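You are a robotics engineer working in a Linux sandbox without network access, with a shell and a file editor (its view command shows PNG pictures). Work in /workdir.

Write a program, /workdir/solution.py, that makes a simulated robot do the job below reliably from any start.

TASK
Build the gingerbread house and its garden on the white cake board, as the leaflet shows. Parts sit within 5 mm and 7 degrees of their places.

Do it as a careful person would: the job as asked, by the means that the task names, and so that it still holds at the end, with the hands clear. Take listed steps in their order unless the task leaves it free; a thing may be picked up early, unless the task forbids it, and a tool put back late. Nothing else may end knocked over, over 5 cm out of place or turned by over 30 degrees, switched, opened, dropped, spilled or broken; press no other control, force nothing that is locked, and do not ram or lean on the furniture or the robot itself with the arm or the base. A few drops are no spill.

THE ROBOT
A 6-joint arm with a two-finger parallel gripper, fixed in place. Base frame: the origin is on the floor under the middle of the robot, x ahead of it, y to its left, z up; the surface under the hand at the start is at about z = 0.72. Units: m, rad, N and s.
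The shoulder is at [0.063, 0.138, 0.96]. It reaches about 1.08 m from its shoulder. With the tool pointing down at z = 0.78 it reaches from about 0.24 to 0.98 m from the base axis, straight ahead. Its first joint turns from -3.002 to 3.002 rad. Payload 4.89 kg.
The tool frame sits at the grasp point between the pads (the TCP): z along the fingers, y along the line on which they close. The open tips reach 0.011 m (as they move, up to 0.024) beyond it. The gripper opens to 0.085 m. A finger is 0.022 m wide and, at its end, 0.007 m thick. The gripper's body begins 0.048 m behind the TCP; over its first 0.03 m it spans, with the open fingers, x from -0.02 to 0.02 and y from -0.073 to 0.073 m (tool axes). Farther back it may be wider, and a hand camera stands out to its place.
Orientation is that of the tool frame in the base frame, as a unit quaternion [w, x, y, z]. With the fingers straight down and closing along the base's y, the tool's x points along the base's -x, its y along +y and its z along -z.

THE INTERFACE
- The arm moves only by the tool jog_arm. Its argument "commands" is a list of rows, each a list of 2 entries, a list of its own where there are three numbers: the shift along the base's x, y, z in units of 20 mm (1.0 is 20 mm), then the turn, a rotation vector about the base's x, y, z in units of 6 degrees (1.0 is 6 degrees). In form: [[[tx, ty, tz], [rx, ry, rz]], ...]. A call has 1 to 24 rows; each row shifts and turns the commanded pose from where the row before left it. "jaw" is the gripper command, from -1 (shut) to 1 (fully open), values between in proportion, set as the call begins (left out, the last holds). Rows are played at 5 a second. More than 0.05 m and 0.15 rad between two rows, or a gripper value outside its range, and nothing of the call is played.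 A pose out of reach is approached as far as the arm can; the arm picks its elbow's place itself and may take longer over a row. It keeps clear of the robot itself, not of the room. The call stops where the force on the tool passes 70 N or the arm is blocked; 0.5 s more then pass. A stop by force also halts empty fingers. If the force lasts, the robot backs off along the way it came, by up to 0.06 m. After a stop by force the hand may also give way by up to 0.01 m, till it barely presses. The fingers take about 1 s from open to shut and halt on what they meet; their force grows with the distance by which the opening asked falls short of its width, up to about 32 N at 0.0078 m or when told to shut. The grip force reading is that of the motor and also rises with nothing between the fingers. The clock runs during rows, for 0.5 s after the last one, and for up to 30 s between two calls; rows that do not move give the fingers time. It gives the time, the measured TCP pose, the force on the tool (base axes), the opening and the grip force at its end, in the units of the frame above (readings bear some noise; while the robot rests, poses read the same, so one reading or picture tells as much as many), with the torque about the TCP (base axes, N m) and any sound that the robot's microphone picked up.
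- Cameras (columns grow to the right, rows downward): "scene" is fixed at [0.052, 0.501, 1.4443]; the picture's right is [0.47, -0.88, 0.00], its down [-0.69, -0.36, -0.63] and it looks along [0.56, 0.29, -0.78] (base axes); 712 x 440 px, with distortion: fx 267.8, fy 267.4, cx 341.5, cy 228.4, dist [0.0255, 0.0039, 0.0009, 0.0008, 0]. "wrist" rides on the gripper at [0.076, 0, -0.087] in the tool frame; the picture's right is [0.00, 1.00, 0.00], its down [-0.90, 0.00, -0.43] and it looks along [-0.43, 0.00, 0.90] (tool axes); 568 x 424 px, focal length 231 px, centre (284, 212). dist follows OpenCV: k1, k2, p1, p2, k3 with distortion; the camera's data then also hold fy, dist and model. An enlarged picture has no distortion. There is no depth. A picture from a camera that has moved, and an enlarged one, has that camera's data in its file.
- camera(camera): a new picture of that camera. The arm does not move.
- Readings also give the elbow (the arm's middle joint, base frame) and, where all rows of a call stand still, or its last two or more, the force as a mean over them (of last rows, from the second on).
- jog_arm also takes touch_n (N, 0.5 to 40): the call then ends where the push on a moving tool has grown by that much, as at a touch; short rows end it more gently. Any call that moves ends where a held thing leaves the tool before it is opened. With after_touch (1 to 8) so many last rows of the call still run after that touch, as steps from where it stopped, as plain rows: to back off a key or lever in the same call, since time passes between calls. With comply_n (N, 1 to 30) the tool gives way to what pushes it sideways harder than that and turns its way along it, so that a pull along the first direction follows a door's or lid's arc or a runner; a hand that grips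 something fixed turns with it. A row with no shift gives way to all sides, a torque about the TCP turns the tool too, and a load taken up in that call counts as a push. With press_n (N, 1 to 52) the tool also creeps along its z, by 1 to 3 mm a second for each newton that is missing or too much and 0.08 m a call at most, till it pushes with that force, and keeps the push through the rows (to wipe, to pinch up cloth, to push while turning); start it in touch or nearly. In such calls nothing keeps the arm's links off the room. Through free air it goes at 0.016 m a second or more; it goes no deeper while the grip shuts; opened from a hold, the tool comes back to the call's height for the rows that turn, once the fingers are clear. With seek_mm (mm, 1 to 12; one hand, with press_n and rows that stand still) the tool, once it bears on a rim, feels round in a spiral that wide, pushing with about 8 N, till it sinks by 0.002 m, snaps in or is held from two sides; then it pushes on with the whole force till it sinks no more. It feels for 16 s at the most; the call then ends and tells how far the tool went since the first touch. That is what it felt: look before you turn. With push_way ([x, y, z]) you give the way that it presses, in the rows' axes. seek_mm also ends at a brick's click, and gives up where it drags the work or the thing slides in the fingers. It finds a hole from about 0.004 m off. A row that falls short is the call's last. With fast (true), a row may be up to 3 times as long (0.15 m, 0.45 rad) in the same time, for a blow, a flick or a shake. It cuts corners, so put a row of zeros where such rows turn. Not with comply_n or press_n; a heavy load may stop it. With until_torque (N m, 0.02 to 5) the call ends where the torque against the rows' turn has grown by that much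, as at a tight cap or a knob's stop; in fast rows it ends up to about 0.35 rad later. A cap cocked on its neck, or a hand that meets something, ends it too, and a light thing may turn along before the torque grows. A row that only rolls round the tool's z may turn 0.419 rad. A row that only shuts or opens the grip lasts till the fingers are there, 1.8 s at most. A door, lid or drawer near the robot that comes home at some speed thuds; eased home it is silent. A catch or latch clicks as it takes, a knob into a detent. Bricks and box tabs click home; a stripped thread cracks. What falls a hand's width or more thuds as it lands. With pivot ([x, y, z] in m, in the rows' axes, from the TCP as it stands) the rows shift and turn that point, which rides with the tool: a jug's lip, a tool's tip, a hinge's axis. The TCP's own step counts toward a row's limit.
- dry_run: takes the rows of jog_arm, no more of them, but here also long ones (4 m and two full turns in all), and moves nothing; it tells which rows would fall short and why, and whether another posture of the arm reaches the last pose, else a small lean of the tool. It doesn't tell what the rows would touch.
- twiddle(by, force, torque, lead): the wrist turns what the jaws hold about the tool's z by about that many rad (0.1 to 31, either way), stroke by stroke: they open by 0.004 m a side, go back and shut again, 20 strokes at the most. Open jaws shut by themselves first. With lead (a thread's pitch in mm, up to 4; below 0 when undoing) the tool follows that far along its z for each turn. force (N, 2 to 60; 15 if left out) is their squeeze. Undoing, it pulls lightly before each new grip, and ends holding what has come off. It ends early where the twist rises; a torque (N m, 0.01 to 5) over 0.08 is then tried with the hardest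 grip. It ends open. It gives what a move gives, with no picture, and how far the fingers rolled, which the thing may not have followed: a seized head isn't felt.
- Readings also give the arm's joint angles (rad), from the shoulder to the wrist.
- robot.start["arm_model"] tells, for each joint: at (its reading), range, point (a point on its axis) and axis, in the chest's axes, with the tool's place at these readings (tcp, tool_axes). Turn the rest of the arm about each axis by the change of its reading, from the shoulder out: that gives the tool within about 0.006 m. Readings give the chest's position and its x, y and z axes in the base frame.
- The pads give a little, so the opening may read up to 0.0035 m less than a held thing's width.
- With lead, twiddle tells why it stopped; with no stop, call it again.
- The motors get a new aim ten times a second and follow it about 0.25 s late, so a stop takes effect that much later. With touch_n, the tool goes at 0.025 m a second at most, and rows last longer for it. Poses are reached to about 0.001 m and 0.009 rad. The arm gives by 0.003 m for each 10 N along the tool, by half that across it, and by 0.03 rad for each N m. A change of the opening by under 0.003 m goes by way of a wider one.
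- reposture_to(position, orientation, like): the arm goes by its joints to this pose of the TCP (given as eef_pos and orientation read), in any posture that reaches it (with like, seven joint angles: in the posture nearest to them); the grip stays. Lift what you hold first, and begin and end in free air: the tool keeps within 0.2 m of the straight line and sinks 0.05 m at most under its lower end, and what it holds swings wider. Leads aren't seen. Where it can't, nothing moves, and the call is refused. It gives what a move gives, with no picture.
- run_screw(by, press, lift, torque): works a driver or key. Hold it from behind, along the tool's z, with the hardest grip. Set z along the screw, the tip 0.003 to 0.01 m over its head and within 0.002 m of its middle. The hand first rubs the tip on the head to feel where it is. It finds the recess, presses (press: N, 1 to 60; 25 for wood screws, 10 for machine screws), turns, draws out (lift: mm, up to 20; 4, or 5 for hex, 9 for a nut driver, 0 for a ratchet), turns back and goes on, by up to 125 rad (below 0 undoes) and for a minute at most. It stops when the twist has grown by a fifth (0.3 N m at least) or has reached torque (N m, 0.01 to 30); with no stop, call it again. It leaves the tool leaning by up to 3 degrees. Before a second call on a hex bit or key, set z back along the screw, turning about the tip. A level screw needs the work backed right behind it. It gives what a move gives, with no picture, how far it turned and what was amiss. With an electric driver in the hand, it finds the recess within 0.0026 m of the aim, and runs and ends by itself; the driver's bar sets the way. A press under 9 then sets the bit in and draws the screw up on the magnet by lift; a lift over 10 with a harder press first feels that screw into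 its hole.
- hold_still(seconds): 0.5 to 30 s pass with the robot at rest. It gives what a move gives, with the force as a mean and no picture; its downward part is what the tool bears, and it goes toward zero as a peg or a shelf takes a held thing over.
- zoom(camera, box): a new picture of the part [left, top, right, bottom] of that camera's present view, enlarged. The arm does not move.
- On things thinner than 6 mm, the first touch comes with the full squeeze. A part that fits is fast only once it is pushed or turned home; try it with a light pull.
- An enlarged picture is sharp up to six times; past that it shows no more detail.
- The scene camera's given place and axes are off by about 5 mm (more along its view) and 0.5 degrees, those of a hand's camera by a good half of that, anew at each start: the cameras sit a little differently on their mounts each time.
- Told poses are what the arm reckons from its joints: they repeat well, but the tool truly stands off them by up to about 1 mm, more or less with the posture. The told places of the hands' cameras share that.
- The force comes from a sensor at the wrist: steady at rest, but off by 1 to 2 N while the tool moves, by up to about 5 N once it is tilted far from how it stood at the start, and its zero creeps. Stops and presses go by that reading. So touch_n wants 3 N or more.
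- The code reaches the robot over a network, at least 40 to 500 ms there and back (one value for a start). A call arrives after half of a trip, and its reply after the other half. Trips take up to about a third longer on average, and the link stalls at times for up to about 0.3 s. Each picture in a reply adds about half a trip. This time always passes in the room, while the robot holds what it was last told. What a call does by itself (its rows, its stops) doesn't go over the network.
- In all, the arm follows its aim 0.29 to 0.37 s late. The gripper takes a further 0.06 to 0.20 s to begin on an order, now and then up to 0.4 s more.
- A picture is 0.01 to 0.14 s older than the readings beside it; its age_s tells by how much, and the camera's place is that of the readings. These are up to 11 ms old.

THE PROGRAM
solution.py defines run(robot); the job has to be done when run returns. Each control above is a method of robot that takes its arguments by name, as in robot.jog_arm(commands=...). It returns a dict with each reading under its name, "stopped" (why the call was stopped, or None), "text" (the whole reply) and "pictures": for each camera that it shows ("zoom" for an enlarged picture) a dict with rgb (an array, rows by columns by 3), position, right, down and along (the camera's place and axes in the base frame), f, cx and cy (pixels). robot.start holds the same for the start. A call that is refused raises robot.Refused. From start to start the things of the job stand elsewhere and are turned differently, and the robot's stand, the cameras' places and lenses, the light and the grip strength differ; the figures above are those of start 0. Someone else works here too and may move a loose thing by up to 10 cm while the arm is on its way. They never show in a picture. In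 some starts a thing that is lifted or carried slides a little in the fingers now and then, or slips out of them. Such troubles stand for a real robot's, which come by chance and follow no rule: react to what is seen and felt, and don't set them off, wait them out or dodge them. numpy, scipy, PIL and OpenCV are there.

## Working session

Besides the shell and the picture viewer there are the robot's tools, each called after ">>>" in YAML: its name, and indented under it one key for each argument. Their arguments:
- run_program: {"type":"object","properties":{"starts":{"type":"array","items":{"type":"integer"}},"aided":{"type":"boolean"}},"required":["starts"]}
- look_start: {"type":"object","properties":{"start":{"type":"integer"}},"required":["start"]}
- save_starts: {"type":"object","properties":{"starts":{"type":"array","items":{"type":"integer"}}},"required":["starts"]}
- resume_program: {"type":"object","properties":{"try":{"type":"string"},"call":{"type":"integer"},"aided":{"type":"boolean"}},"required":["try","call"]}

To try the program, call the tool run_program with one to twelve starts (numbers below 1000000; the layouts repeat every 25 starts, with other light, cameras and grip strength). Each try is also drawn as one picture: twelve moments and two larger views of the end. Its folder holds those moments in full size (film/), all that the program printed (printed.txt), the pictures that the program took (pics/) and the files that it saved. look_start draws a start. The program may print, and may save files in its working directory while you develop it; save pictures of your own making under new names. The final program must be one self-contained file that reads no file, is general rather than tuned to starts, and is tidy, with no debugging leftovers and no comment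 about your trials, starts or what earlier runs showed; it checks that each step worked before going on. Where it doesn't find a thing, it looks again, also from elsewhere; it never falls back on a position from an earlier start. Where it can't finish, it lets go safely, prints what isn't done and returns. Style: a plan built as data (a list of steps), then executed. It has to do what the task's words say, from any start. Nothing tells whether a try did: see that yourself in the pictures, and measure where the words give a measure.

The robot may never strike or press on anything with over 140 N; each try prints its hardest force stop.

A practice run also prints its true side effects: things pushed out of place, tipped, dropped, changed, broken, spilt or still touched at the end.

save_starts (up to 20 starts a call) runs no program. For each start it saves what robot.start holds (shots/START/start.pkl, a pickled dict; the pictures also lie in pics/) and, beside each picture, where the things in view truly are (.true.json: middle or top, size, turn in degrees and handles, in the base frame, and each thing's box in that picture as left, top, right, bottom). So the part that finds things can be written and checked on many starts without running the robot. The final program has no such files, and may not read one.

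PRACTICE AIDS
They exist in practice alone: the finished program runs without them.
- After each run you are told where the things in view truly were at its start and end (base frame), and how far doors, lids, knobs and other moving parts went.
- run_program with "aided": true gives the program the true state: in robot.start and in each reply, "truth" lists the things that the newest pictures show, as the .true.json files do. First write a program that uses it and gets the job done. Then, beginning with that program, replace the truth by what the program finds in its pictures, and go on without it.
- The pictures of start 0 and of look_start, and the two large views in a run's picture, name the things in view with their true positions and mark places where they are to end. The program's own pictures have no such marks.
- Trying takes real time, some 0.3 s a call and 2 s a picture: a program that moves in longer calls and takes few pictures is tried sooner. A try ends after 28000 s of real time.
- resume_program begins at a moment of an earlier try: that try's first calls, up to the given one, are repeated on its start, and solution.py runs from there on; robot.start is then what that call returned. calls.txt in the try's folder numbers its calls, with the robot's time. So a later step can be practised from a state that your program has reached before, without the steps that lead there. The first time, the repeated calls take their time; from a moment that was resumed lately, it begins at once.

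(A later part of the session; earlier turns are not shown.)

>>> run_program:
  starts: [695,693,696,699,683,678,676,677,680,685,687,694]

```text
start 695: the program ran to its end; ended at 1240 s after 622 calls; force stops 0; side effects: none; picture: runs/034_start695/film.png
truly, at the start (base frame, m): slotted cake board middle [0.434, 0.463, 0.729], turned 48.0 degrees; gingerbread gable middle [0.193, 0.747, 0.781], turned -45.0 degrees; gingerbread wall middle [0.131, 0.704, 0.759], turned -45.0 degrees; gingerbread roof middle [0.581, 0.322, 0.738], turned -59.0 degrees; gingerbread fence middle [0.088, 0.654, 0.751], turned -45.0 degrees; tree biscuit foot middle [0.292, 0.648, 0.762], turned -45.0 degrees; tree biscuit tip middle [0.636, 0.41, 0.766], turned -45.0 degrees; pink lollipop middle [0.772, 0.405, 0.727], turned -148.0 degrees; gingerbread gable middle [0.246, 0.8, 0.781], turned -45.0 degrees; gingerbread wall middle [0.216, 0.619, 0.759], turned -45.0 degrees; gingerbread roof middle [0.808, 0.136, 0.729], turned -46.0 degrees; gingerbread fence middle [0.166, 0.576, 0.751], turned -45.0 degrees; tree biscuit foot middle [0.345, 0.701, 0.762], turned -45.0 degrees; tree biscuit tip middle [0.694, 0.352, 0.766], turned -45.0 degrees; pink lollipop middle [0.818, 0.248, 0.727], turned 141.0 degrees; gingerbread chimney middle [0.491, 0.183, 0.741], turned 127.0 degrees
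truly, at the end (base frame, m): slotted cake board middle [0.434, 0.463, 0.729], turned 48.0 degrees; gingerbread gable middle [0.376, 0.515, 0.777], turned -132.0 degrees; gingerbread wall middle [0.44, 0.521, 0.755], turned 138.0 degrees; gingerbread roof middle [0.385, 0.46, 0.813], turned -132.0 degrees; gingerbread fence middle [0.559, 0.464, 0.747], turned -132.0 degrees; tree biscuit foot middle [0.385, 0.364, 0.759], turned -132.0 degrees; tree biscuit tip middle [0.385, 0.365, 0.776], turned -42.0 degrees; pink lollipop middle [0.453, 0.599, 0.761], turned -124.0 degrees; gingerbread gable middle [0.442, 0.456, 0.778], turned -132.0 degrees; gingerbread wall middle [0.377, 0.452, 0.755], turned -42.0 degrees; gingerbread roof middle [0.432, 0.513, 0.813], turned 48.0 degrees; gingerbread fence middle [0.445, 0.338, 0.747], turned -132.0 degrees; tree biscuit foot middle [0.528, 0.522, 0.759], turned -132.0 degrees; tree biscuit tip middle [0.527, 0.522, 0.776], turned -42.0 degrees; pink lollipop middle [0.305, 0.433, 0.761], turned 86.0 degrees; gingerbread chimney middle [0.408, 0.486, 0.848], turned -132.0 degrees
The house and its garden are built.

start 693: the program ran to its end; ended at 1547 s after 713 calls; force stops 0; side effects: none; picture: runs/034_start693/film.png
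truly, at the start (base frame, m): slotted cake board middle [0.453, 0.441, 0.729], turned 29.0 degrees; gingerbread gable middle [0.24, 0.719, 0.781], turned -47.0 degrees; gingerbread wall middle [0.176, 0.678, 0.759], turned -47.0 degrees; gingerbread roof middle [0.636, 0.253, 0.738], turned -125.0 degrees; gingerbread fence middle [0.133, 0.629, 0.751], turned -47.0 degrees; tree biscuit foot middle [0.336, 0.617, 0.762], turned -47.0 degrees; tree biscuit tip middle [0.672, 0.375, 0.766], turned -45.0 degrees; pink lollipop middle [0.664, 0.016, 0.727], turned -5.0 degrees; gingerbread gable middle [0.295, 0.771, 0.781], turned -47.0 degrees; gingerbread wall middle [0.259, 0.59, 0.759], turned -47.0 degrees; gingerbread roof middle [0.76, 0.175, 0.738], turned 127.0 degrees; gingerbread fence middle [0.208, 0.549, 0.751], turned -47.0 degrees; tree biscuit foot middle [0.391, 0.669, 0.762], turned -47.0 degrees; tree biscuit tip middle [0.73, 0.317, 0.766], turned -45.0 degrees; pink lollipop middle [0.872, 0.182, 0.727], turned 19.0 degrees; gingerbread chimney middle [0.5, 0.148, 0.731], turned 142.0 degrees
truly, at the end (base frame, m): slotted cake board middle [0.453, 0.44, 0.729], turned 29.0 degrees; gingerbread gable middle [0.415, 0.508, 0.777], turned -151.0 degrees; gingerbread wall middle [0.477, 0.494, 0.755], turned 120.0 degrees; gingerbread roof middle [0.405, 0.453, 0.813], turned -150.0 degrees; gingerbread fence middle [0.572, 0.402, 0.747], turned -151.0 degrees; tree biscuit foot middle [0.375, 0.362, 0.759], turned -151.0 degrees; tree biscuit tip middle [0.375, 0.362, 0.776], turned 120.0 degrees; pink lollipop middle [0.317, 0.453, 0.761], turned 82.0 degrees; gingerbread gable middle [0.457, 0.433, 0.777], turned -150.0 degrees; gingerbread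 wall middle [0.395, 0.448, 0.755], turned -60.0 degrees; gingerbread roof middle [0.467, 0.488, 0.813], turned -150.0 degrees; gingerbread fence middle [0.424, 0.318, 0.747], turned -151.0 degrees; tree biscuit foot middle [0.56, 0.466, 0.759], turned -151.0 degrees; tree biscuit tip middle [0.56, 0.466, 0.776], turned 119.0 degrees; pink lollipop middle [0.514, 0.561, 0.761], turned 50.0 degrees; gingerbread chimney middle [0.436, 0.47, 0.848], turned 30.0 degrees
The house and its garden are built.

start 696: the program ran to its end; ended at 1432 s after 753 calls; force stops 0; side effects: none; picture: runs/034_start696/film.png
truly, at the start (base frame, m): slotted cake board middle [0.553, 0.461, 0.729], turned -40.0 degrees; gingerbread gable middle [0.294, 0.73, 0.781], turned -42.0 degrees; gingerbread wall middle [0.234, 0.683, 0.759], turned -42.0 degrees; gingerbread roof middle [0.716, 0.301, 0.738], turned -128.0 degrees; gingerbread fence middle [0.194, 0.632, 0.751], turned -42.0 degrees; tree biscuit foot middle [0.398, 0.636, 0.762], turned -42.0 degrees; tree biscuit tip middle [0.752, 0.364, 0.766], turned -45.0 degrees; pink lollipop middle [0.727, -0.032, 0.722], turned 158.0 degrees; gingerbread gable middle [0.345, 0.786, 0.781], turned -42.0 degrees; gingerbread wall middle [0.323, 0.603, 0.759], turned -42.0 degrees; gingerbread roof middle [0.909, 0.118, 0.734], turned 82.0 degrees; gingerbread fence middle [0.276, 0.558, 0.751], turned -42.0 degrees; tree biscuit foot middle [0.448, 0.692, 0.762], turned -42.0 degrees; tree biscuit tip middle [0.809, 0.305, 0.766], turned -45.0 degrees; pink lollipop middle [0.657, 0.14, 0.736], turned 50.0 degrees; gingerbread chimney middle [0.858, 0.336, 0.741], turned 85.0 degrees
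truly, at the end (base frame, m): slotted cake board middle [0.553, 0.461, 0.729], turned -40.0 degrees; gingerbread gable middle [0.605, 0.522, 0.778], turned 140.0 degrees; gingerbread wall middle [0.611, 0.457, 0.755], turned 50.0 degrees; gingerbread roof middle [0.549, 0.51, 0.813], turned -40.0 degrees; gingerbread fence middle [0.558, 0.336, 0.747], turned 140.0 degrees; tree biscuit foot middle [0.453, 0.506, 0.759], turned 140.0 degrees; tree biscuit tip middle [0.453, 0.506, 0.776], turned 50.0 degrees; pink lollipop middle [0.687, 0.446, 0.761], turned 130.0 degrees; gingerbread gable middle [0.546, 0.453, 0.778], turned 140.0 degrees; gingerbread wall middle [0.539, 0.518, 0.755], turned -130.0 degrees; gingerbread roof middle [0.603, 0.465, 0.813], turned 140.0 degrees; gingerbread fence middle [0.428, 0.445, 0.747], turned 140.0 degrees; tree biscuit foot middle [0.615, 0.37, 0.759], turned 140.0 degrees; tree biscuit tip middle [0.614, 0.37, 0.776], turned 50.0 degrees; pink lollipop middle [0.518, 0.592, 0.761], turned 117.0 degrees; gingerbread chimney middle [0.576, 0.488, 0.848], turned -40.0 degrees
The house and its garden are built.

start 699: the program ran to its end; ended at 1425 s after 712 calls; force stops 0; side effects: none; picture: runs/034_start699/film.png
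truly, at the start (base frame, m): slotted cake board middle [0.419, 0.496, 0.729], turned -48.0 degrees; gingerbread gable middle [0.198, 0.769, 0.781], turned -44.0 degrees; gingerbread wall middle [0.137, 0.724, 0.759], turned -44.0 degrees; gingerbread roof middle [0.571, 0.316, 0.738], turned 20.0 degrees; gingerbread fence middle [0.095, 0.673, 0.751], turned -44.0 degrees; tree biscuit foot middle [0.299, 0.673, 0.762], turned -44.0 degrees; tree biscuit tip middle [0.636, 0.41, 0.766], turned -45.0 degrees; pink lollipop middle [0.814, 0.249, 0.727], turned 116.0 degrees; gingerbread gable middle [0.249, 0.824, 0.781], turned -44.0 degrees; gingerbread wall middle [0.224, 0.641, 0.759], turned -44.0 degrees; gingerbread roof middle [0.687, 0.209, 0.738], turned 66.0 degrees; gingerbread fence middle [0.175, 0.598, 0.751], turned -44.0 degrees; tree biscuit foot middle [0.351, 0.727, 0.762], turned -44.0 degrees; tree biscuit tip middle [0.694, 0.352, 0.766], turned -45.0 degrees; pink lollipop middle [0.71, 0.434, 0.727], turned 5.0 degrees; gingerbread chimney middle [0.654, 0.115, 0.75], turned 29.0 degrees
truly, at the end (base frame, m): slotted cake board middle [0.419, 0.497, 0.729], turned -48.0 degrees; gingerbread gable middle [0.479, 0.55, 0.778], turned 132.0 degrees; gingerbread wall middle [0.477, 0.485, 0.755], turned 42.0 degrees; gingerbread roof middle [0.422, 0.546, 0.813], turned 132.0 degrees; gingerbread fence middle [0.407, 0.372, 0.747], turned 132.0 degrees; tree biscuit foot middle [0.326, 0.556, 0.759], turned -48.0 degrees; tree biscuit tip middle [0.326, 0.557, 0.776], turned 41.0 degrees; pink lollipop middle [0.549, 0.463, 0.761], turned 141.0 degrees; gingerbread gable middle [0.411, 0.49, 0.778], turned 132.0 degrees; gingerbread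 roof middle [0.469, 0.494, 0.813], turned -48.0 degrees; gingerbread fence middle [0.294, 0.499, 0.747], turned -48.0 degrees; tree biscuit foot middle [0.467, 0.398, 0.759], turned 132.0 degrees; tree biscuit tip middle [0.467, 0.398, 0.776], turned 41.0 degrees; pink lollipop middle [0.402, 0.631, 0.761], turned 86.0 degrees; gingerbread chimney middle [0.446, 0.52, 0.848], turned -48.0 degrees; red gumdrop middle [0.367, 0.48, 0.743], turned -118.0 degrees
The house and its garden are built.

start 683: the program ran to its end; ended at 1301 s after 607 calls; force stops 0; side effects: none; picture: runs/034_start683/film.png
truly, at the start (base frame, m): slotted cake board middle [0.508, 0.597, 0.729], turned -47.0 degrees; gingerbread gable middle [0.265, 0.835, 0.781], turned -44.0 degrees; gingerbread wall middle [0.204, 0.79, 0.759], turned -44.0 degrees; gingerbread roof middle [0.61, 0.368, 0.738], turned 138.0 degrees; gingerbread fence middle [0.162, 0.739, 0.751], turned -44.0 degrees; tree biscuit foot middle [0.366, 0.738, 0.762], turned -44.0 degrees; tree biscuit tip middle [0.707, 0.481, 0.766], turned -45.0 degrees; pink lollipop middle [0.919, 0.4, 0.727], turned -55.0 degrees; gingerbread gable middle [0.317, 0.889, 0.781], turned -44.0 degrees; gingerbread wall middle [0.29, 0.707, 0.759], turned -44.0 degrees; gingerbread roof middle [0.758, 0.304, 0.738], turned 63.0 degrees; gingerbread fence middle [0.242, 0.663, 0.751], turned -44.0 degrees; tree biscuit foot middle [0.418, 0.792, 0.762], turned -44.0 degrees; tree biscuit tip middle [0.765, 0.423, 0.766], turned -45.0 degrees; pink lollipop middle [0.863, 0.26, 0.727], turned 40.0 degrees; gingerbread chimney middle [0.859, 0.427, 0.731], turned -42.0 degrees
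truly, at the end (base frame, m): slotted cake board middle [0.508, 0.597, 0.729], turned -47.0 degrees; gingerbread gable middle [0.566, 0.65, 0.777], turned 133.0 degrees; gingerbread roof middle [0.509, 0.646, 0.813], turned -47.0 degrees; gingerbread fence middle [0.499, 0.472, 0.747], turned 133.0 degrees; tree biscuit foot middle [0.414, 0.654, 0.759], turned -47.0 degrees; tree biscuit tip middle [0.414, 0.655, 0.776], turned 43.0 degrees; pink lollipop middle [0.639, 0.566, 0.761], turned 124.0 degrees; gingerbread gable middle [0.503, 0.592, 0.777], turned 133.0 degrees; gingerbread wall middle [0.502, 0.656, 0.755], turned -137.0 degrees; gingerbread roof middle [0.558, 0.595, 0.813], turned -47.0 degrees; gingerbread fence middle [0.383, 0.597, 0.747], turned -47.0 degrees; tree biscuit foot middle [0.558, 0.499, 0.759], turned 133.0 degrees; tree biscuit tip middle [0.558, 0.498, 0.776], turned 43.0 degrees; pink lollipop middle [0.487, 0.73, 0.761], turned 124.0 degrees; gingerbread chimney middle [0.534, 0.621, 0.848], turned -47.0 degrees; red gumdrop middle [0.456, 0.579, 0.743], turned 172.0 degrees
The house and its garden are built.

start 678: the program ran to its end; ended at 1275 s after 613 calls; force stops 0; side effects: none; picture: runs/034_start678/film.png
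truly, at the start (base frame, m): slotted cake board middle [0.537, 0.53, 0.729], turned -45.0 degrees; gingerbread gable middle [0.317, 0.79, 0.781], turned -48.0 degrees; gingerbread wall middle [0.252, 0.75, 0.759], turned -48.0 degrees; gingerbread roof middle [0.602, 0.281, 0.738], turned 25.0 degrees; gingerbread fence middle [0.207, 0.703, 0.751], turned -48.0 degrees; tree biscuit foot middle [0.41, 0.686, 0.762], turned -48.0 degrees; tree biscuit tip middle [0.742, 0.445, 0.766], turned -45.0 degrees; pink lollipop middle [0.729, 0.235, 0.736], turned 48.0 degrees; gingerbread gable middle [0.373, 0.84, 0.781], turned -48.0 degrees; gingerbread wall middle [0.332, 0.66, 0.759], turned -48.0 degrees; gingerbread roof middle [1.052, 0.345, 0.729], turned 27.0 degrees; gingerbread fence middle [0.28, 0.621, 0.751], turned -48.0 degrees; tree biscuit foot middle [0.466, 0.736, 0.762], turned -48.0 degrees; tree biscuit tip middle [0.8, 0.387, 0.766], turned -45.0 degrees; pink lollipop middle [0.829, 0.444, 0.731], turned 118.0 degrees; gingerbread chimney middle [0.912, 0.137, 0.741], turned -61.0 degrees
truly, at the end (base frame, m): slotted cake board middle [0.537, 0.53, 0.729], turned -45.0 degrees; gingerbread gable middle [0.593, 0.586, 0.777], turned 135.0 degrees; gingerbread wall middle [0.595, 0.522, 0.755], turned 45.0 degrees; gingerbread roof middle [0.537, 0.58, 0.813], turned 135.0 degrees; gingerbread fence middle [0.533, 0.405, 0.747], turned 135.0 degrees; tree biscuit foot middle [0.442, 0.584, 0.759], turned -45.0 degrees; tree biscuit tip middle [0.442, 0.584, 0.776], turned 45.0 degrees; pink lollipop middle [0.511, 0.662, 0.761], turned 144.0 degrees; gingerbread gable middle [0.532, 0.525, 0.777], turned 135.0 degrees; gingerbread wall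 middle [0.529, 0.588, 0.755], turned -135.0 degrees; gingerbread roof middle [0.588, 0.531, 0.813], turned -45.0 degrees; gingerbread fence middle [0.412, 0.526, 0.747], turned 135.0 degrees; tree biscuit foot middle [0.591, 0.434, 0.759], turned 135.0 degrees; tree biscuit tip middle [0.591, 0.435, 0.776], turned 45.0 degrees; pink lollipop middle [0.67, 0.504, 0.761], turned 144.0 degrees; gingerbread chimney middle [0.562, 0.555, 0.848], turned -45.0 degrees
The house and its garden are built.

start 676: the program ran to its end; ended at 1281 s after 622 calls; force stops 0; side effects: none; picture: runs/034_start676/film.png
truly, at the start (base frame, m): slotted cake board middle [0.431, 0.495, 0.729], turned -45.0 degrees; gingerbread gable middle [0.203, 0.748, 0.781], turned -46.0 degrees; gingerbread wall middle [0.14, 0.706, 0.759], turned -46.0 degrees; gingerbread roof middle [0.571, 0.317, 0.738], turned -60.0 degrees; gingerbread fence middle [0.096, 0.658, 0.751], turned -46.0 degrees; tree biscuit foot middle [0.3, 0.647, 0.762], turned -46.0 degrees; tree biscuit tip middle [0.636, 0.41, 0.766], turned -45.0 degrees; pink lollipop middle [0.567, 0.053, 0.72], turned 152.0 degrees; gingerbread gable middle [0.257, 0.8, 0.781], turned -46.0 degrees; gingerbread wall middle [0.222, 0.619, 0.759], turned -46.0 degrees; gingerbread roof middle [0.799, 0.161, 0.734], turned 22.0 degrees; gingerbread fence middle [0.172, 0.578, 0.751], turned -46.0 degrees; tree biscuit foot middle [0.354, 0.699, 0.762], turned -46.0 degrees; tree biscuit tip middle [0.694, 0.352, 0.766], turned -45.0 degrees; pink lollipop middle [0.825, 0.276, 0.727], turned -23.0 degrees; gingerbread chimney middle [0.742, 0.034, 0.741], turned -16.0 degrees
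truly, at the end (base frame, m): slotted cake board middle [0.431, 0.495, 0.729], turned -45.0 degrees; gingerbread gable middle [0.487, 0.55, 0.777], turned 135.0 degrees; gingerbread roof middle [0.431, 0.544, 0.813], turned -45.0 degrees; gingerbread fence middle [0.427, 0.37, 0.747], turned 135.0 degrees; tree biscuit foot middle [0.335, 0.549, 0.759], turned -45.0 degrees; tree biscuit tip middle [0.335, 0.549, 0.776], turned 45.0 degrees; pink lollipop middle [0.407, 0.627, 0.761], turned 163.0 degrees; gingerbread gable middle [0.426, 0.489, 0.777], turned 135.0 degrees; gingerbread wall middle [0.423, 0.553, 0.755], turned -135.0 degrees; gingerbread roof middle [0.482, 0.495, 0.813], turned -45.0 degrees; gingerbread fence middle [0.307, 0.49, 0.747], turned -45.0 degrees; tree biscuit foot middle [0.485, 0.398, 0.759], turned 135.0 degrees; tree biscuit tip middle [0.485, 0.398, 0.776], turned 45.0 degrees; pink lollipop middle [0.562, 0.468, 0.761], turned 89.0 degrees; gingerbread chimney middle [0.457, 0.52, 0.848], turned -45.0 degrees; red gumdrop middle [0.381, 0.475, 0.743], turned -16.0 degrees
The house and its garden are built.

start 677: the program ran to its end; ended at 1350 s after 575 calls; force stops 0; side effects: none; picture: runs/034_start677/film.png
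truly, at the start (base frame, m): slotted cake board middle [0.405, 0.479, 0.729], turned -50.0 degrees; gingerbread gable middle [0.146, 0.732, 0.781], turned -39.0 degrees; gingerbread wall middle [0.089, 0.682, 0.759], turned -39.0 degrees; gingerbread roof middle [0.551, 0.269, 0.738], turned -45.0 degrees; gingerbread fence middle [0.052, 0.628, 0.751], turned -39.0 degrees; tree biscuit foot middle [0.255, 0.644, 0.762], turned -39.0 degrees; tree biscuit tip middle [0.601, 0.375, 0.766], turned -45.0 degrees; pink lollipop middle [0.539, 0.082, 0.732], turned -160.0 degrees; gingerbread gable middle [0.193, 0.79, 0.781], turned -39.0 degrees; gingerbread wall middle [0.183, 0.606, 0.759], turned -39.0 degrees; gingerbread roof middle [0.771, 0.324, 0.735], turned -100.0 degrees; gingerbread fence middle [0.138, 0.559, 0.751], turned -39.0 degrees; tree biscuit foot middle [0.302, 0.703, 0.762], turned -39.0 degrees; tree biscuit tip middle [0.659, 0.317, 0.766], turned -45.0 degrees; pink lollipop middle [0.695, 0.408, 0.727], turned -22.0 degrees; gingerbread chimney middle [0.749, 0.08, 0.741], turned -45.0 degrees
truly, at the end (base frame, m): slotted cake board middle [0.405, 0.479, 0.729], turned -50.0 degrees; gingerbread gable middle [0.464, 0.53, 0.777], turned -50.0 degrees; gingerbread roof middle [0.409, 0.529, 0.813], turned 130.0 degrees; gingerbread fence middle [0.39, 0.355, 0.747], turned 131.0 degrees; tree biscuit foot middle [0.313, 0.541, 0.759], turned -50.0 degrees; tree biscuit tip middle [0.313, 0.541, 0.776], turned 40.0 degrees; pink lollipop middle [0.39, 0.613, 0.761], turned 122.0 degrees; gingerbread gable middle [0.399, 0.474, 0.777], turned -50.0 degrees; gingerbread wall middle [0.401, 0.537, 0.755], turned -139.0 degrees;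 gingerbread roof middle [0.454, 0.475, 0.813], turned 130.0 degrees; gingerbread fence middle [0.28, 0.485, 0.747], turned -50.0 degrees; tree biscuit foot middle [0.451, 0.379, 0.759], turned 130.0 degrees; tree biscuit tip middle [0.45, 0.379, 0.776], turned 40.0 degrees; pink lollipop middle [0.537, 0.443, 0.761], turned 121.0 degrees; gingerbread chimney middle [0.431, 0.502, 0.848], turned 130.0 degrees; red gumdrop middle [0.353, 0.464, 0.743], turned -21.0 degrees
The house and its garden are built.

start 680: the program ran to its end; ended at 1295 s after 598 calls; force stops 0; side effects: none; picture: runs/034_start680/film.png
truly, at the start (base frame, m): slotted cake board middle [0.46, 0.392, 0.729], turned -47.0 degrees; gingerbread gable middle [0.225, 0.648, 0.781], turned -47.0 degrees; gingerbread wall middle [0.161, 0.606, 0.759], turned -47.0 degrees; gingerbread roof middle [0.654, 0.166, 0.738], turned -36.0 degrees; gingerbread fence middle [0.117, 0.558, 0.751], turned -47.0 degrees; tree biscuit foot middle [0.32, 0.545, 0.762], turned -47.0 degrees; tree biscuit tip middle [0.655, 0.307, 0.766], turned -45.0 degrees; pink lollipop middle [0.512, 0.167, 0.736], turned -83.0 degrees; gingerbread gable middle [0.279, 0.699, 0.781], turned -47.0 degrees; gingerbread wall middle [0.243, 0.518, 0.759], turned -47.0 degrees; gingerbread roof middle [0.926, 0.101, 0.729], turned 123.0 degrees; gingerbread fence middle [0.192, 0.478, 0.751], turned -47.0 degrees; tree biscuit foot middle [0.375, 0.596, 0.762], turned -47.0 degrees; tree biscuit tip middle [0.713, 0.249, 0.766], turned -45.0 degrees; pink lollipop middle [0.688, 0.077, 0.736], turned 70.0 degrees; gingerbread chimney middle [0.4, 0.213, 0.741], turned 102.0 degrees
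truly, at the end (base frame, m): slotted cake board middle [0.46, 0.392, 0.729], turned -47.0 degrees; gingerbread gable middle [0.517, 0.445, 0.777], turned 133.0 degrees; gingerbread wall middle [0.518, 0.382, 0.755], turned 43.0 degrees; gingerbread roof middle [0.462, 0.442, 0.813], turned 133.0 degrees; gingerbread fence middle [0.452, 0.267, 0.747], turned 133.0 degrees; tree biscuit foot middle [0.366, 0.449, 0.759], turned 133.0 degrees; tree biscuit tip middle [0.366, 0.449, 0.776], turned 43.0 degrees; pink lollipop middle [0.438, 0.525, 0.761], turned 143.0 degrees; gingerbread gable middle [0.455, 0.387, 0.777], turned 133.0 degrees; gingerbread wall middle [0.453, 0.45, 0.755], turned -137.0 degrees; gingerbread roof middle [0.51, 0.39, 0.813], turned 133.0 degrees; gingerbread fence middle [0.335, 0.391, 0.747], turned 133.0 degrees; tree biscuit foot middle [0.511, 0.294, 0.759], turned 133.0 degrees; tree biscuit tip middle [0.512, 0.294, 0.776], turned 43.0 degrees; pink lollipop middle [0.592, 0.362, 0.761], turned 143.0 degrees; gingerbread chimney middle [0.486, 0.416, 0.848], turned 133.0 degrees
The house and its garden are built.

start 685: the program ran to its end; ended at 1365 s after 589 calls; force stops 0; side effects: none; picture: runs/034_start685/film.png
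truly, at the start (base frame, m): slotted cake board middle [0.452, 0.358, 0.729], turned -46.0 degrees; gingerbread gable middle [0.233, 0.634, 0.781], turned -48.0 degrees; gingerbread wall middle [0.168, 0.594, 0.759], turned -48.0 degrees; gingerbread roof middle [0.738, 0.112, 0.738], turned -99.0 degrees; gingerbread fence middle [0.123, 0.547, 0.751], turned -48.0 degrees; tree biscuit foot middle [0.326, 0.53, 0.762], turned -48.0 degrees; tree biscuit tip middle [0.672, 0.304, 0.766], turned -45.0 degrees; pink lollipop middle [0.526, 0.085, 0.732], turned 105.0 degrees; gingerbread gable middle [0.289, 0.684, 0.781], turned -48.0 degrees; gingerbread wall middle [0.248, 0.504, 0.759], turned -48.0 degrees; gingerbread roof middle [0.716, -0.058, 0.729], turned 44.0 degrees; gingerbread fence middle [0.196, 0.465, 0.751], turned -48.0 degrees; tree biscuit foot middle [0.382, 0.58, 0.762], turned -48.0 degrees; tree biscuit tip middle [0.73, 0.246, 0.766], turned -45.0 degrees; pink lollipop middle [0.871, 0.201, 0.727], turned 161.0 degrees; gingerbread chimney middle [0.808, 0.034, 0.741], turned 74.0 degrees
truly, at the end (base frame, m): slotted cake board middle [0.452, 0.358, 0.729], turned -46.0 degrees; gingerbread gable middle [0.509, 0.412, 0.777], turned 134.0 degrees; gingerbread wall middle [0.509, 0.348, 0.755], turned 44.0 degrees; gingerbread roof middle [0.501, 0.355, 0.813], turned 134.0 degrees; gingerbread fence middle [0.444, 0.232, 0.747], turned 133.0 degrees; tree biscuit foot middle [0.357, 0.413, 0.759], turned 133.0 degrees; tree biscuit tip middle [0.357, 0.413, 0.776], turned 43.0 degrees; pink lollipop middle [0.43, 0.493, 0.761], turned 121.0 degrees; gingerbread gable middle [0.445, 0.35, 0.778], turned 134.0 degrees; gingerbread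 wall middle [0.444, 0.415, 0.755], turned -136.0 degrees; gingerbread roof middle [0.452, 0.407, 0.813], turned 134.0 degrees; gingerbread fence middle [0.327, 0.355, 0.747], turned 134.0 degrees; tree biscuit foot middle [0.503, 0.26, 0.759], turned 133.0 degrees; tree biscuit tip middle [0.503, 0.26, 0.776], turned 43.0 degrees; pink lollipop middle [0.583, 0.329, 0.761], turned 160.0 degrees; gingerbread chimney middle [0.477, 0.381, 0.848], turned -46.0 degrees
The house and its garden are built.

start 687: the program ran to its end; ended at 1150 s after 596 calls; force stops 0; side effects: none; picture: runs/034_start687/film.png
truly, at the start (base frame, m): slotted cake board middle [0.451, 0.439, 0.729], turned 27.0 degrees; gingerbread gable middle [0.233, 0.708, 0.781], turned -45.0 degrees; gingerbread wall middle [0.171, 0.665, 0.759], turned -45.0 degrees; gingerbread roof middle [0.634, 0.277, 0.738], turned -70.0 degrees; gingerbread fence middle [0.128, 0.615, 0.751], turned -45.0 degrees; tree biscuit foot middle [0.332, 0.609, 0.762], turned -45.0 degrees; tree biscuit tip middle [0.672, 0.375, 0.766], turned -45.0 degrees; pink lollipop middle [0.595, 0.116, 0.732], turned -80.0 degrees; gingerbread gable middle [0.286, 0.761, 0.781], turned -45.0 degrees; gingerbread wall middle [0.255, 0.579, 0.759], turned -45.0 degrees; gingerbread roof middle [0.701, 0.19, 0.738], turned -45.0 degrees; gingerbread fence middle [0.205, 0.537, 0.751], turned -45.0 degrees; tree biscuit foot middle [0.385, 0.661, 0.762], turned -45.0 degrees; tree biscuit tip middle [0.73, 0.317, 0.766], turned -45.0 degrees; pink lollipop middle [0.882, 0.21, 0.727], turned 169.0 degrees; gingerbread chimney middle [0.917, 0.172, 0.741], turned -103.0 degrees
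truly, at the end (base frame, m): slotted cake board middle [0.451, 0.439, 0.729], turned 27.0 degrees; gingerbread gable middle [0.416, 0.508, 0.777], turned -153.0 degrees; gingerbread wall middle [0.477, 0.492, 0.755], turned 117.0 degrees; gingerbread roof middle [0.403, 0.454, 0.813], turned -153.0 degrees; gingerbread fence middle [0.569, 0.396, 0.747], turned -153.0 degrees; tree biscuit foot middle [0.37, 0.364, 0.759], turned -153.0 degrees; tree biscuit tip middle [0.37, 0.364, 0.776], turned 117.0 degrees; pink lollipop middle [0.316, 0.454, 0.761], turned 61.0 degrees; gingerbread gable middle [0.455, 0.432, 0.777], turned -153.0 degrees; gingerbread wall middle [0.394, 0.449, 0.755], turned -63.0 degrees; gingerbread roof middle [0.467, 0.486, 0.813], turned -153.0 degrees; gingerbread fence middle [0.417, 0.318, 0.747], turned -153.0 degrees; tree biscuit foot middle [0.559, 0.461, 0.759], turned -153.0 degrees; tree biscuit tip middle [0.559, 0.461, 0.776], turned 117.0 degrees; pink lollipop middle [0.515, 0.559, 0.761], turned -143.0 degrees; gingerbread chimney middle [0.434, 0.472, 0.848], turned 27.0 degrees
The house and its garden are built.

start 694: the program ran to its end; ended at 1214 s after 547 calls; force stops 0; side effects: none; picture: runs/034_start694/film.png
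truly, at the start (base frame, m): slotted cake board middle [0.43, 0.351, 0.729], turned -130.0 degrees; gingerbread gable middle [0.208, 0.613, 0.781], turned -44.0 degrees; gingerbread wall middle [0.146, 0.569, 0.759], turned -44.0 degrees; gingerbread roof middle [0.549, 0.18, 0.738], turned -32.0 degrees; gingerbread fence middle [0.104, 0.519, 0.751], turned -44.0 degrees; tree biscuit foot middle [0.308, 0.516, 0.762], turned -44.0 degrees; tree biscuit tip middle [0.636, 0.269, 0.766], turned -45.0 degrees; pink lollipop middle [0.808, 0.177, 0.732], turned -69.0 degrees; gingerbread gable middle [0.26, 0.667, 0.781], turned -44.0 degrees; gingerbread wall middle [0.232, 0.485, 0.759], turned -44.0 degrees; gingerbread roof middle [0.742, 0.064, 0.738], turned -137.0 degrees; gingerbread fence middle [0.183, 0.442, 0.751], turned -44.0 degrees; tree biscuit foot middle [0.36, 0.569, 0.762], turned -44.0 degrees; tree biscuit tip middle [0.694, 0.211, 0.766], turned -45.0 degrees; pink lollipop middle [0.585, 0.078, 0.736], turned -112.0 degrees; gingerbread chimney middle [0.723, 0.271, 0.741], turned -92.0 degrees
truly, at the end (base frame, m): slotted cake board middle [0.43, 0.351, 0.729], turned -130.0 degrees; gingerbread gable middle [0.49, 0.3, 0.777], turned -130.0 degrees; gingerbread wall middle [0.427, 0.293, 0.755], turned -40.0 degrees; gingerbread roof middle [0.48, 0.355, 0.813], turned 50.0 degrees; gingerbread fence middle [0.305, 0.345, 0.747], turned -130.0 degrees; tree biscuit foot middle [0.476, 0.451, 0.759], turned -130.0 degrees; tree biscuit tip middle [0.476, 0.451, 0.776], turned -40.0 degrees; pink lollipop middle [0.416, 0.217, 0.761], turned -136.0 degrees; gingerbread gable middle [0.424, 0.356, 0.777], turned -130.0 degrees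; gingerbread wall middle [0.488, 0.364, 0.755], turned 140.0 degrees; gingerbread roof middle [0.434, 0.301, 0.813], turned 50.0 degrees; gingerbread fence middle [0.415, 0.475, 0.747], turned -130.0 degrees; tree biscuit foot middle [0.34, 0.289, 0.759], turned -130.0 degrees; tree biscuit tip middle [0.34, 0.289, 0.776], turned -41.0 degrees; pink lollipop middle [0.56, 0.388, 0.761], turned 59.0 degrees; gingerbread chimney middle [0.457, 0.328, 0.848], turned -130.0 degrees
The house and its garden are built.
```

```bash
cd /workdir; cp -r src old/src_034; ls runs/034_start695 runs/034_start695/film; cd dev; python3 st.py 034 | cut -c1-200 | head -80
```

```text
runs/034_start695:
calls.txt
events.pkl
film
film.png
log.txt
pics
printed.txt
solution.py

runs/034_start695/film:
00_0s.png
01_44s.png
02_95s.png
03_146s.png
04_205s.png
05_291s.png
06_410s.png
07_588s.png
08_805s.png
09_941s.png
10_1102s.png
11_1240s.png
676 c290 L foot 0>0 L302(-0.7 -0.3 -0.0|-0.0 0.0 -0.0) @10.7 @12.0 @-0.0 T 0.7/0.1
676 c325 R foot 0>0 L338(-0.6 -0.1 -0.0|0.0 -0.0 -0.1) @12.3 @12.0 @10.9 @13.1 @-0.3 T 0.6/0.1
676 c421 red gumdrop 9>10 TR: its part was not under the hand
676 c429 red gumdrop TR: its part was not where it had been
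676 smooth 19 END c622 t1280 real 1921
677 c240 R lol 1>2P L256(0.3 0.3 0.4|-0.0 6.7 0.1) @0.2
677 smooth 20 END c575 t1349 real 1973
678 c218 L lol 22>50 L233(-0.1 -0.2 -0.1|3.6 8.9 -5.0) @0.9 T 2.4/3.9
678 c526 L fence 0>0 L539(-0.6 -0.1 0.0|-0.0 -0.0 -0.1) @15.1 X15.1 @0.8 T 0.6/0.3
678 c562 R fence 0>0 L575(-0.8 -0.1 -0.0|0.0 -0.0 -0.1) @15.0 X15.0 @15.4 X15.4 @15.1 X15.1 @0.5 T 0.7/0.1
678 smooth 18 END c613 t1275 real 1939
680 c32 back gable 0>0 L45(-1.0 -0.7 7.8|0.0 0.0 0.0) @1.5 T 0.8/0.1
680 c117 R wall 10>10 L129(0.2 -0.6 5.4|-0.0 0.0 -0.0) @0.9 T 1.0/0.2
680 c170 R roof 20>21 L182(-1.6 0.2 6.7|2.2 0.5 1.9) @0.8 T 0.8/0.3
680 c259 R lol 2>2P L273(0.4 -0.4 0.3|-0.1 -9.0 0.4) @0.2
680 c537 R fence 0>0 L550(-1.1 -0.5 -0.0|-0.0 -0.0 -0.2) @15.5 X15.5 @15.5 X15.5 @16.3 X16.3 @0.9 T 0.6/0.1
680 smooth 16 END c598 t1294 real 1940
683 c32 back gable 0>0 L45(0.3 -0.3 -0.0|0.0 0.0 0.1) @6.9 X6.9 @1.9 T 0.7/0.2
683 c200 chimney 11>10P L214(-0.8 -0.2 3.0|-0.2 4.2 0.1) @-2.7
683 c219 chimney 1>0P L234(-0.6 -0.1 2.5|-0.2 3.6 0.1) @-2.3
683 c263 L lol 9>8P L278(1.1 -0.2 0.7|0.1 4.2 0.5) @-0.4
683 c310 R lol 41>40 L326(0.3 -0.3 0.2|4.3 0.7 -3.5) @0.1 T 0.6/0.3
683 c338 L foot 0>0 L350(-0.1 -0.4 -0.0|0.0 -0.0 -0.1) @12.3 @12.5 @12.4 @13.3 @0.3 T 0.4/0.1
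683 smooth 16 END c607 t1301 real 1966
685 c121 R wall 10>10 L133(1.0 -0.8 0.0|-0.0 0.0 0.4) @52.8 X52.8 @51.9 X51.9 @2.0 T 1.1/0.3
685 c281 R lol 41>40 L298(0.6 -0.1 0.4|0.0 1.1 -0.0) @12.7 @0.1 T 0.6/0.1
685 c342 R foot 0>0 L355(-0.1 -0.5 0.0|-0.0 -0.0 -0.2) @11.0 @0.6 T 0.5/0.2
685 c499 purple gumdrop 9>10 L514(-0.5 -0.3 -0.5|0.1 0.2 -0.0) @3.2 @-0.2 T 0.5/0.1
685 smooth 16 END c589 t1364 real 2075
687 c236 L lol 41>40 L253(-0.6 0.1 -0.4|-0.4 0.1 0.4) @13.1 @13.1 @12.9 @-0.2 T 2.0/3.7
687 c329 L foot 0>0 L341(0.5 0.4 0.0|-0.0 -0.0 0.1) @12.6 @0.5 T 1.1/0.3
687 smooth 19 END c596 t1150 real 1763
693 c114 L wall 10>10 L126(-1.1 -0.4 3.3|-0.0 0.6 -0.0) @1.1 T 1.2/0.3
693 c152 R wall 10>10 L165(-0.3 -0.3 0.0|0.0 0.0 -0.1) @53.0 X53.0 @51.7 X51.7 @51.9 X51.9 @52.2 X52.2 @51.8 X51.8 TR: its part would not go into its place PB @9.2 @8.3 @0.2
693 c264 L roof 20>21 TR: stopped in row 10: the held thing left 
693 c283 L roof 20>21 L295(0.7 -0.3 5.1|-1.0 1.2 2.9) @0.2 T 0.6/0.3
693 c327 chimney 1>0P L343(2.2 -0.1 2.9|0.1 0.4 -0.0) @3.1
693 c374 L lol 25>40 L391(0.0 -0.4 -0.1|4.5 18.9 -5.1) @13.6 @0.2 T 2.9/2.8
693 c406 R lol 10>8P L420(1.0 -0.4 0.9|-0.1 5.5 -0.1) @0.7
693 smooth 16 END c713 t1547 real 2249
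694 c166 R roof 30>10 L180(-1.4 -0.1 6.2|0.5 -0.9 -0.8) @1.1 T 0.6/0.5
694 c208 L lol 33>40 L223(-0.1 0.0 0.1|-3.9 7.5 4.0) @0.6 T 0.9/0.6
694 c492 L fence 0>0 L504(-0.1 0.0 3.6|0.0 0.0 -0.0) @1.3 T 0.7/0.2
694 smooth 17 END c547 t1214 real 1807
695 c261 R lol 42>40 L276(-0.1 -0.2 -0.1|0.4 -1.3 -0.2) @13.3 @12.9 @12.8 @13.0 @12.8 @12.8 @12.9 @0.1 T 3.5/4.1
695 c319 L foot 0>0 L332(-0.2 -0.2 -0.0|0.0 -0.0 -0.1) @12.2 @11.2 @11.0 @12.2 @0.1 T 0.5/0.1
695 c368 R foot 0>0 L380(-0.2 -0.1 -0.0|0.0 0.0 -0.1) @9.5 @10.6 @-2.3 T 0.4/0.1
695 c562 L fence 0>0 L574(-0.4 -0.1 -0.0|0.0 -0.0 -0.1) X15.0 @0.6 T 0.4/0.1
695 smooth 16 END c622 t1240 real 1930
696 c36 back gable 0>0 L49(0.2 0.3 7.5|0.0 -0.0 -0.1) @1.0 T 0.7/0.1
696 c91 L wall 10>10 L103(-0.3 0.1 0.0|-0.0 0.0 0.1) @53.0 X53.0 @6.1 X6.1 @1.5 T 0.7/0.3
696 c155 R wall 10>10 L167(-0.6 0.1 18.3|0.0 -0.0 0.1) @19.2 X19.2 @10.6 X10.6 @10.2 X10.2 @21.6 X21.6 @16.8 X16.8 TR: its part would not go into its place PB @7.2 @7.0 @7.2 @7.1 @-1.6
696 c308 L roof 20>20 TR: stopped in row 5: the held thing left t
696 c326 L roof 20>20 L339(-0.5 0.1 4.0|-0.1 -4.4 -0.0) @0.3 T 0.5/0.4
696 c391 L lol 32>40 L408(-0.3 -0.0 -0.2|3.8 7.3 -3.9) @12.8 @12.8 @12.8 @-0.1 T 3.6/0.3
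696 c460 L foot 0>0 L473(0.1 0.5 0.0|-0.0 -0.0 -0.1) @12.2 @11.6 @0.1 T 0.4/0.1
696 c600 yellow gumdrop 9>10 TR: its part was not under the hand
696 c608 yellow gumdrop TR: its part was not where it had been
696 smooth 14 END c753 t1432 real 2207
699 c84 L wall 10>10 L96(0.2 -0.1 0.1|-0.0 0.0 0.2) @33.0 X33.0 @7.9 X7.9 @7.9 X7.9 @7.1 X7.1 @7.1 X7.1 TR: its part would not go into its place PB @1.4
699 c193 L wall TR: its part was not where it had been
699 c429 L foot 0>0 L441(-0.0 0.0 0.0|-0.0 -0.0 0.0) @12.4 @12.6 @12.5 @0.6 T 0.7/0.1
699 c641 L fence 0>0 L653(0.4 0.0 0.0|-0.0 0.0 0.1) @15.3 X15.3 @1.0 T 0.7/0.1
699 c675 R fence 0>0 L688(0.6 0.0 0.0|-0.0 0.0 0.1) X11.8 @0.7 T 0.7/0.3
699 smooth 18 END c712 t1425 real 2130
```

View /workdir/runs/034_start695/film.png

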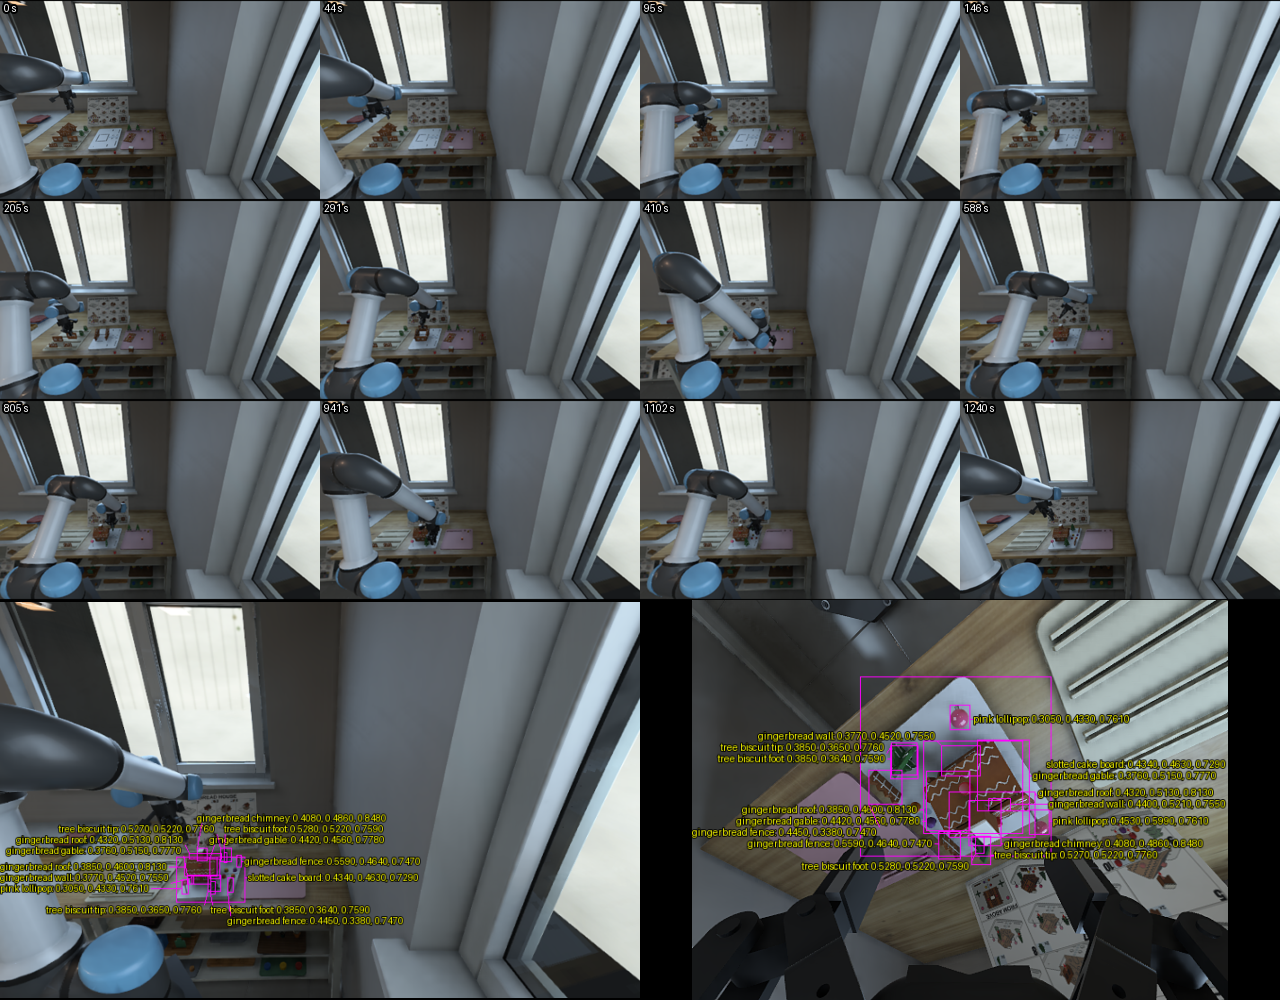

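```bash
cd /workdir; cat > dev/ends.py <<'EOF'
import sys,glob,os,numpy as np,cv2
pre=sys.argv[1]; runs=sorted(glob.glob(f'/workdir/runs/{pre}_start*'))
for g in range(0,len(runs),6):
    tiles=[]
    for r in runs[g:g+6]:
        ps=sorted(glob.glob(r+'/pics/*zoom*.png')+glob.glob(r+'/pics/*wrist*.png'),key=lambda p:int(os.path.basename(p).split('_')[0]))[-2:]
        ims=[]
        for p in ps:
            im=cv2.imread(p); im=np.clip(im*(200/np.percentile(im,97)),0,255).astype(np.uint8)
            im=cv2.resize(im,(500,373),interpolation=cv2.INTER_AREA); cv2.putText(im,r.split('start')[-1],(5,20),0,0.7,(0,255,255),2); ims.append(im)
        tiles.append(np.hstack(ims))
    while len(tiles)%2: tiles.append(tiles[0]*0)
    cv2.imwrite(f'/workdir/dev/pics/ends{g//6}.png',np.vstack([np.hstack(tiles[i:i+2]) for i in range(0,len(tiles),2)]))
EOF
ls runs/034_start695/pics | tail -4; python3 dev/ends.py 034; ls dev/pics/ends*
```

```text
676_zoom.json
676_zoom.png
678_zoom.json
678_zoom.pngls: cannot access 'dev/pics/ends*': No such file or directory
```

View /workdir/dev/pics/ends0.png

```text
The path /workdir/dev/pics/ends0.png does not exist. Please provide a valid path.
```

```bash
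cd /workdir; ls -d dev/pics pics 2>&1; sed -i 's#/workdir/dev/pics/#/workdir/pics/#' dev/ends.py; python3 dev/ends.py 034; ls pics/ends*
```

```text
ls: cannot access 'dev/pics': No such file or directory
pics
pics/ends0.png
pics/ends1.png
```

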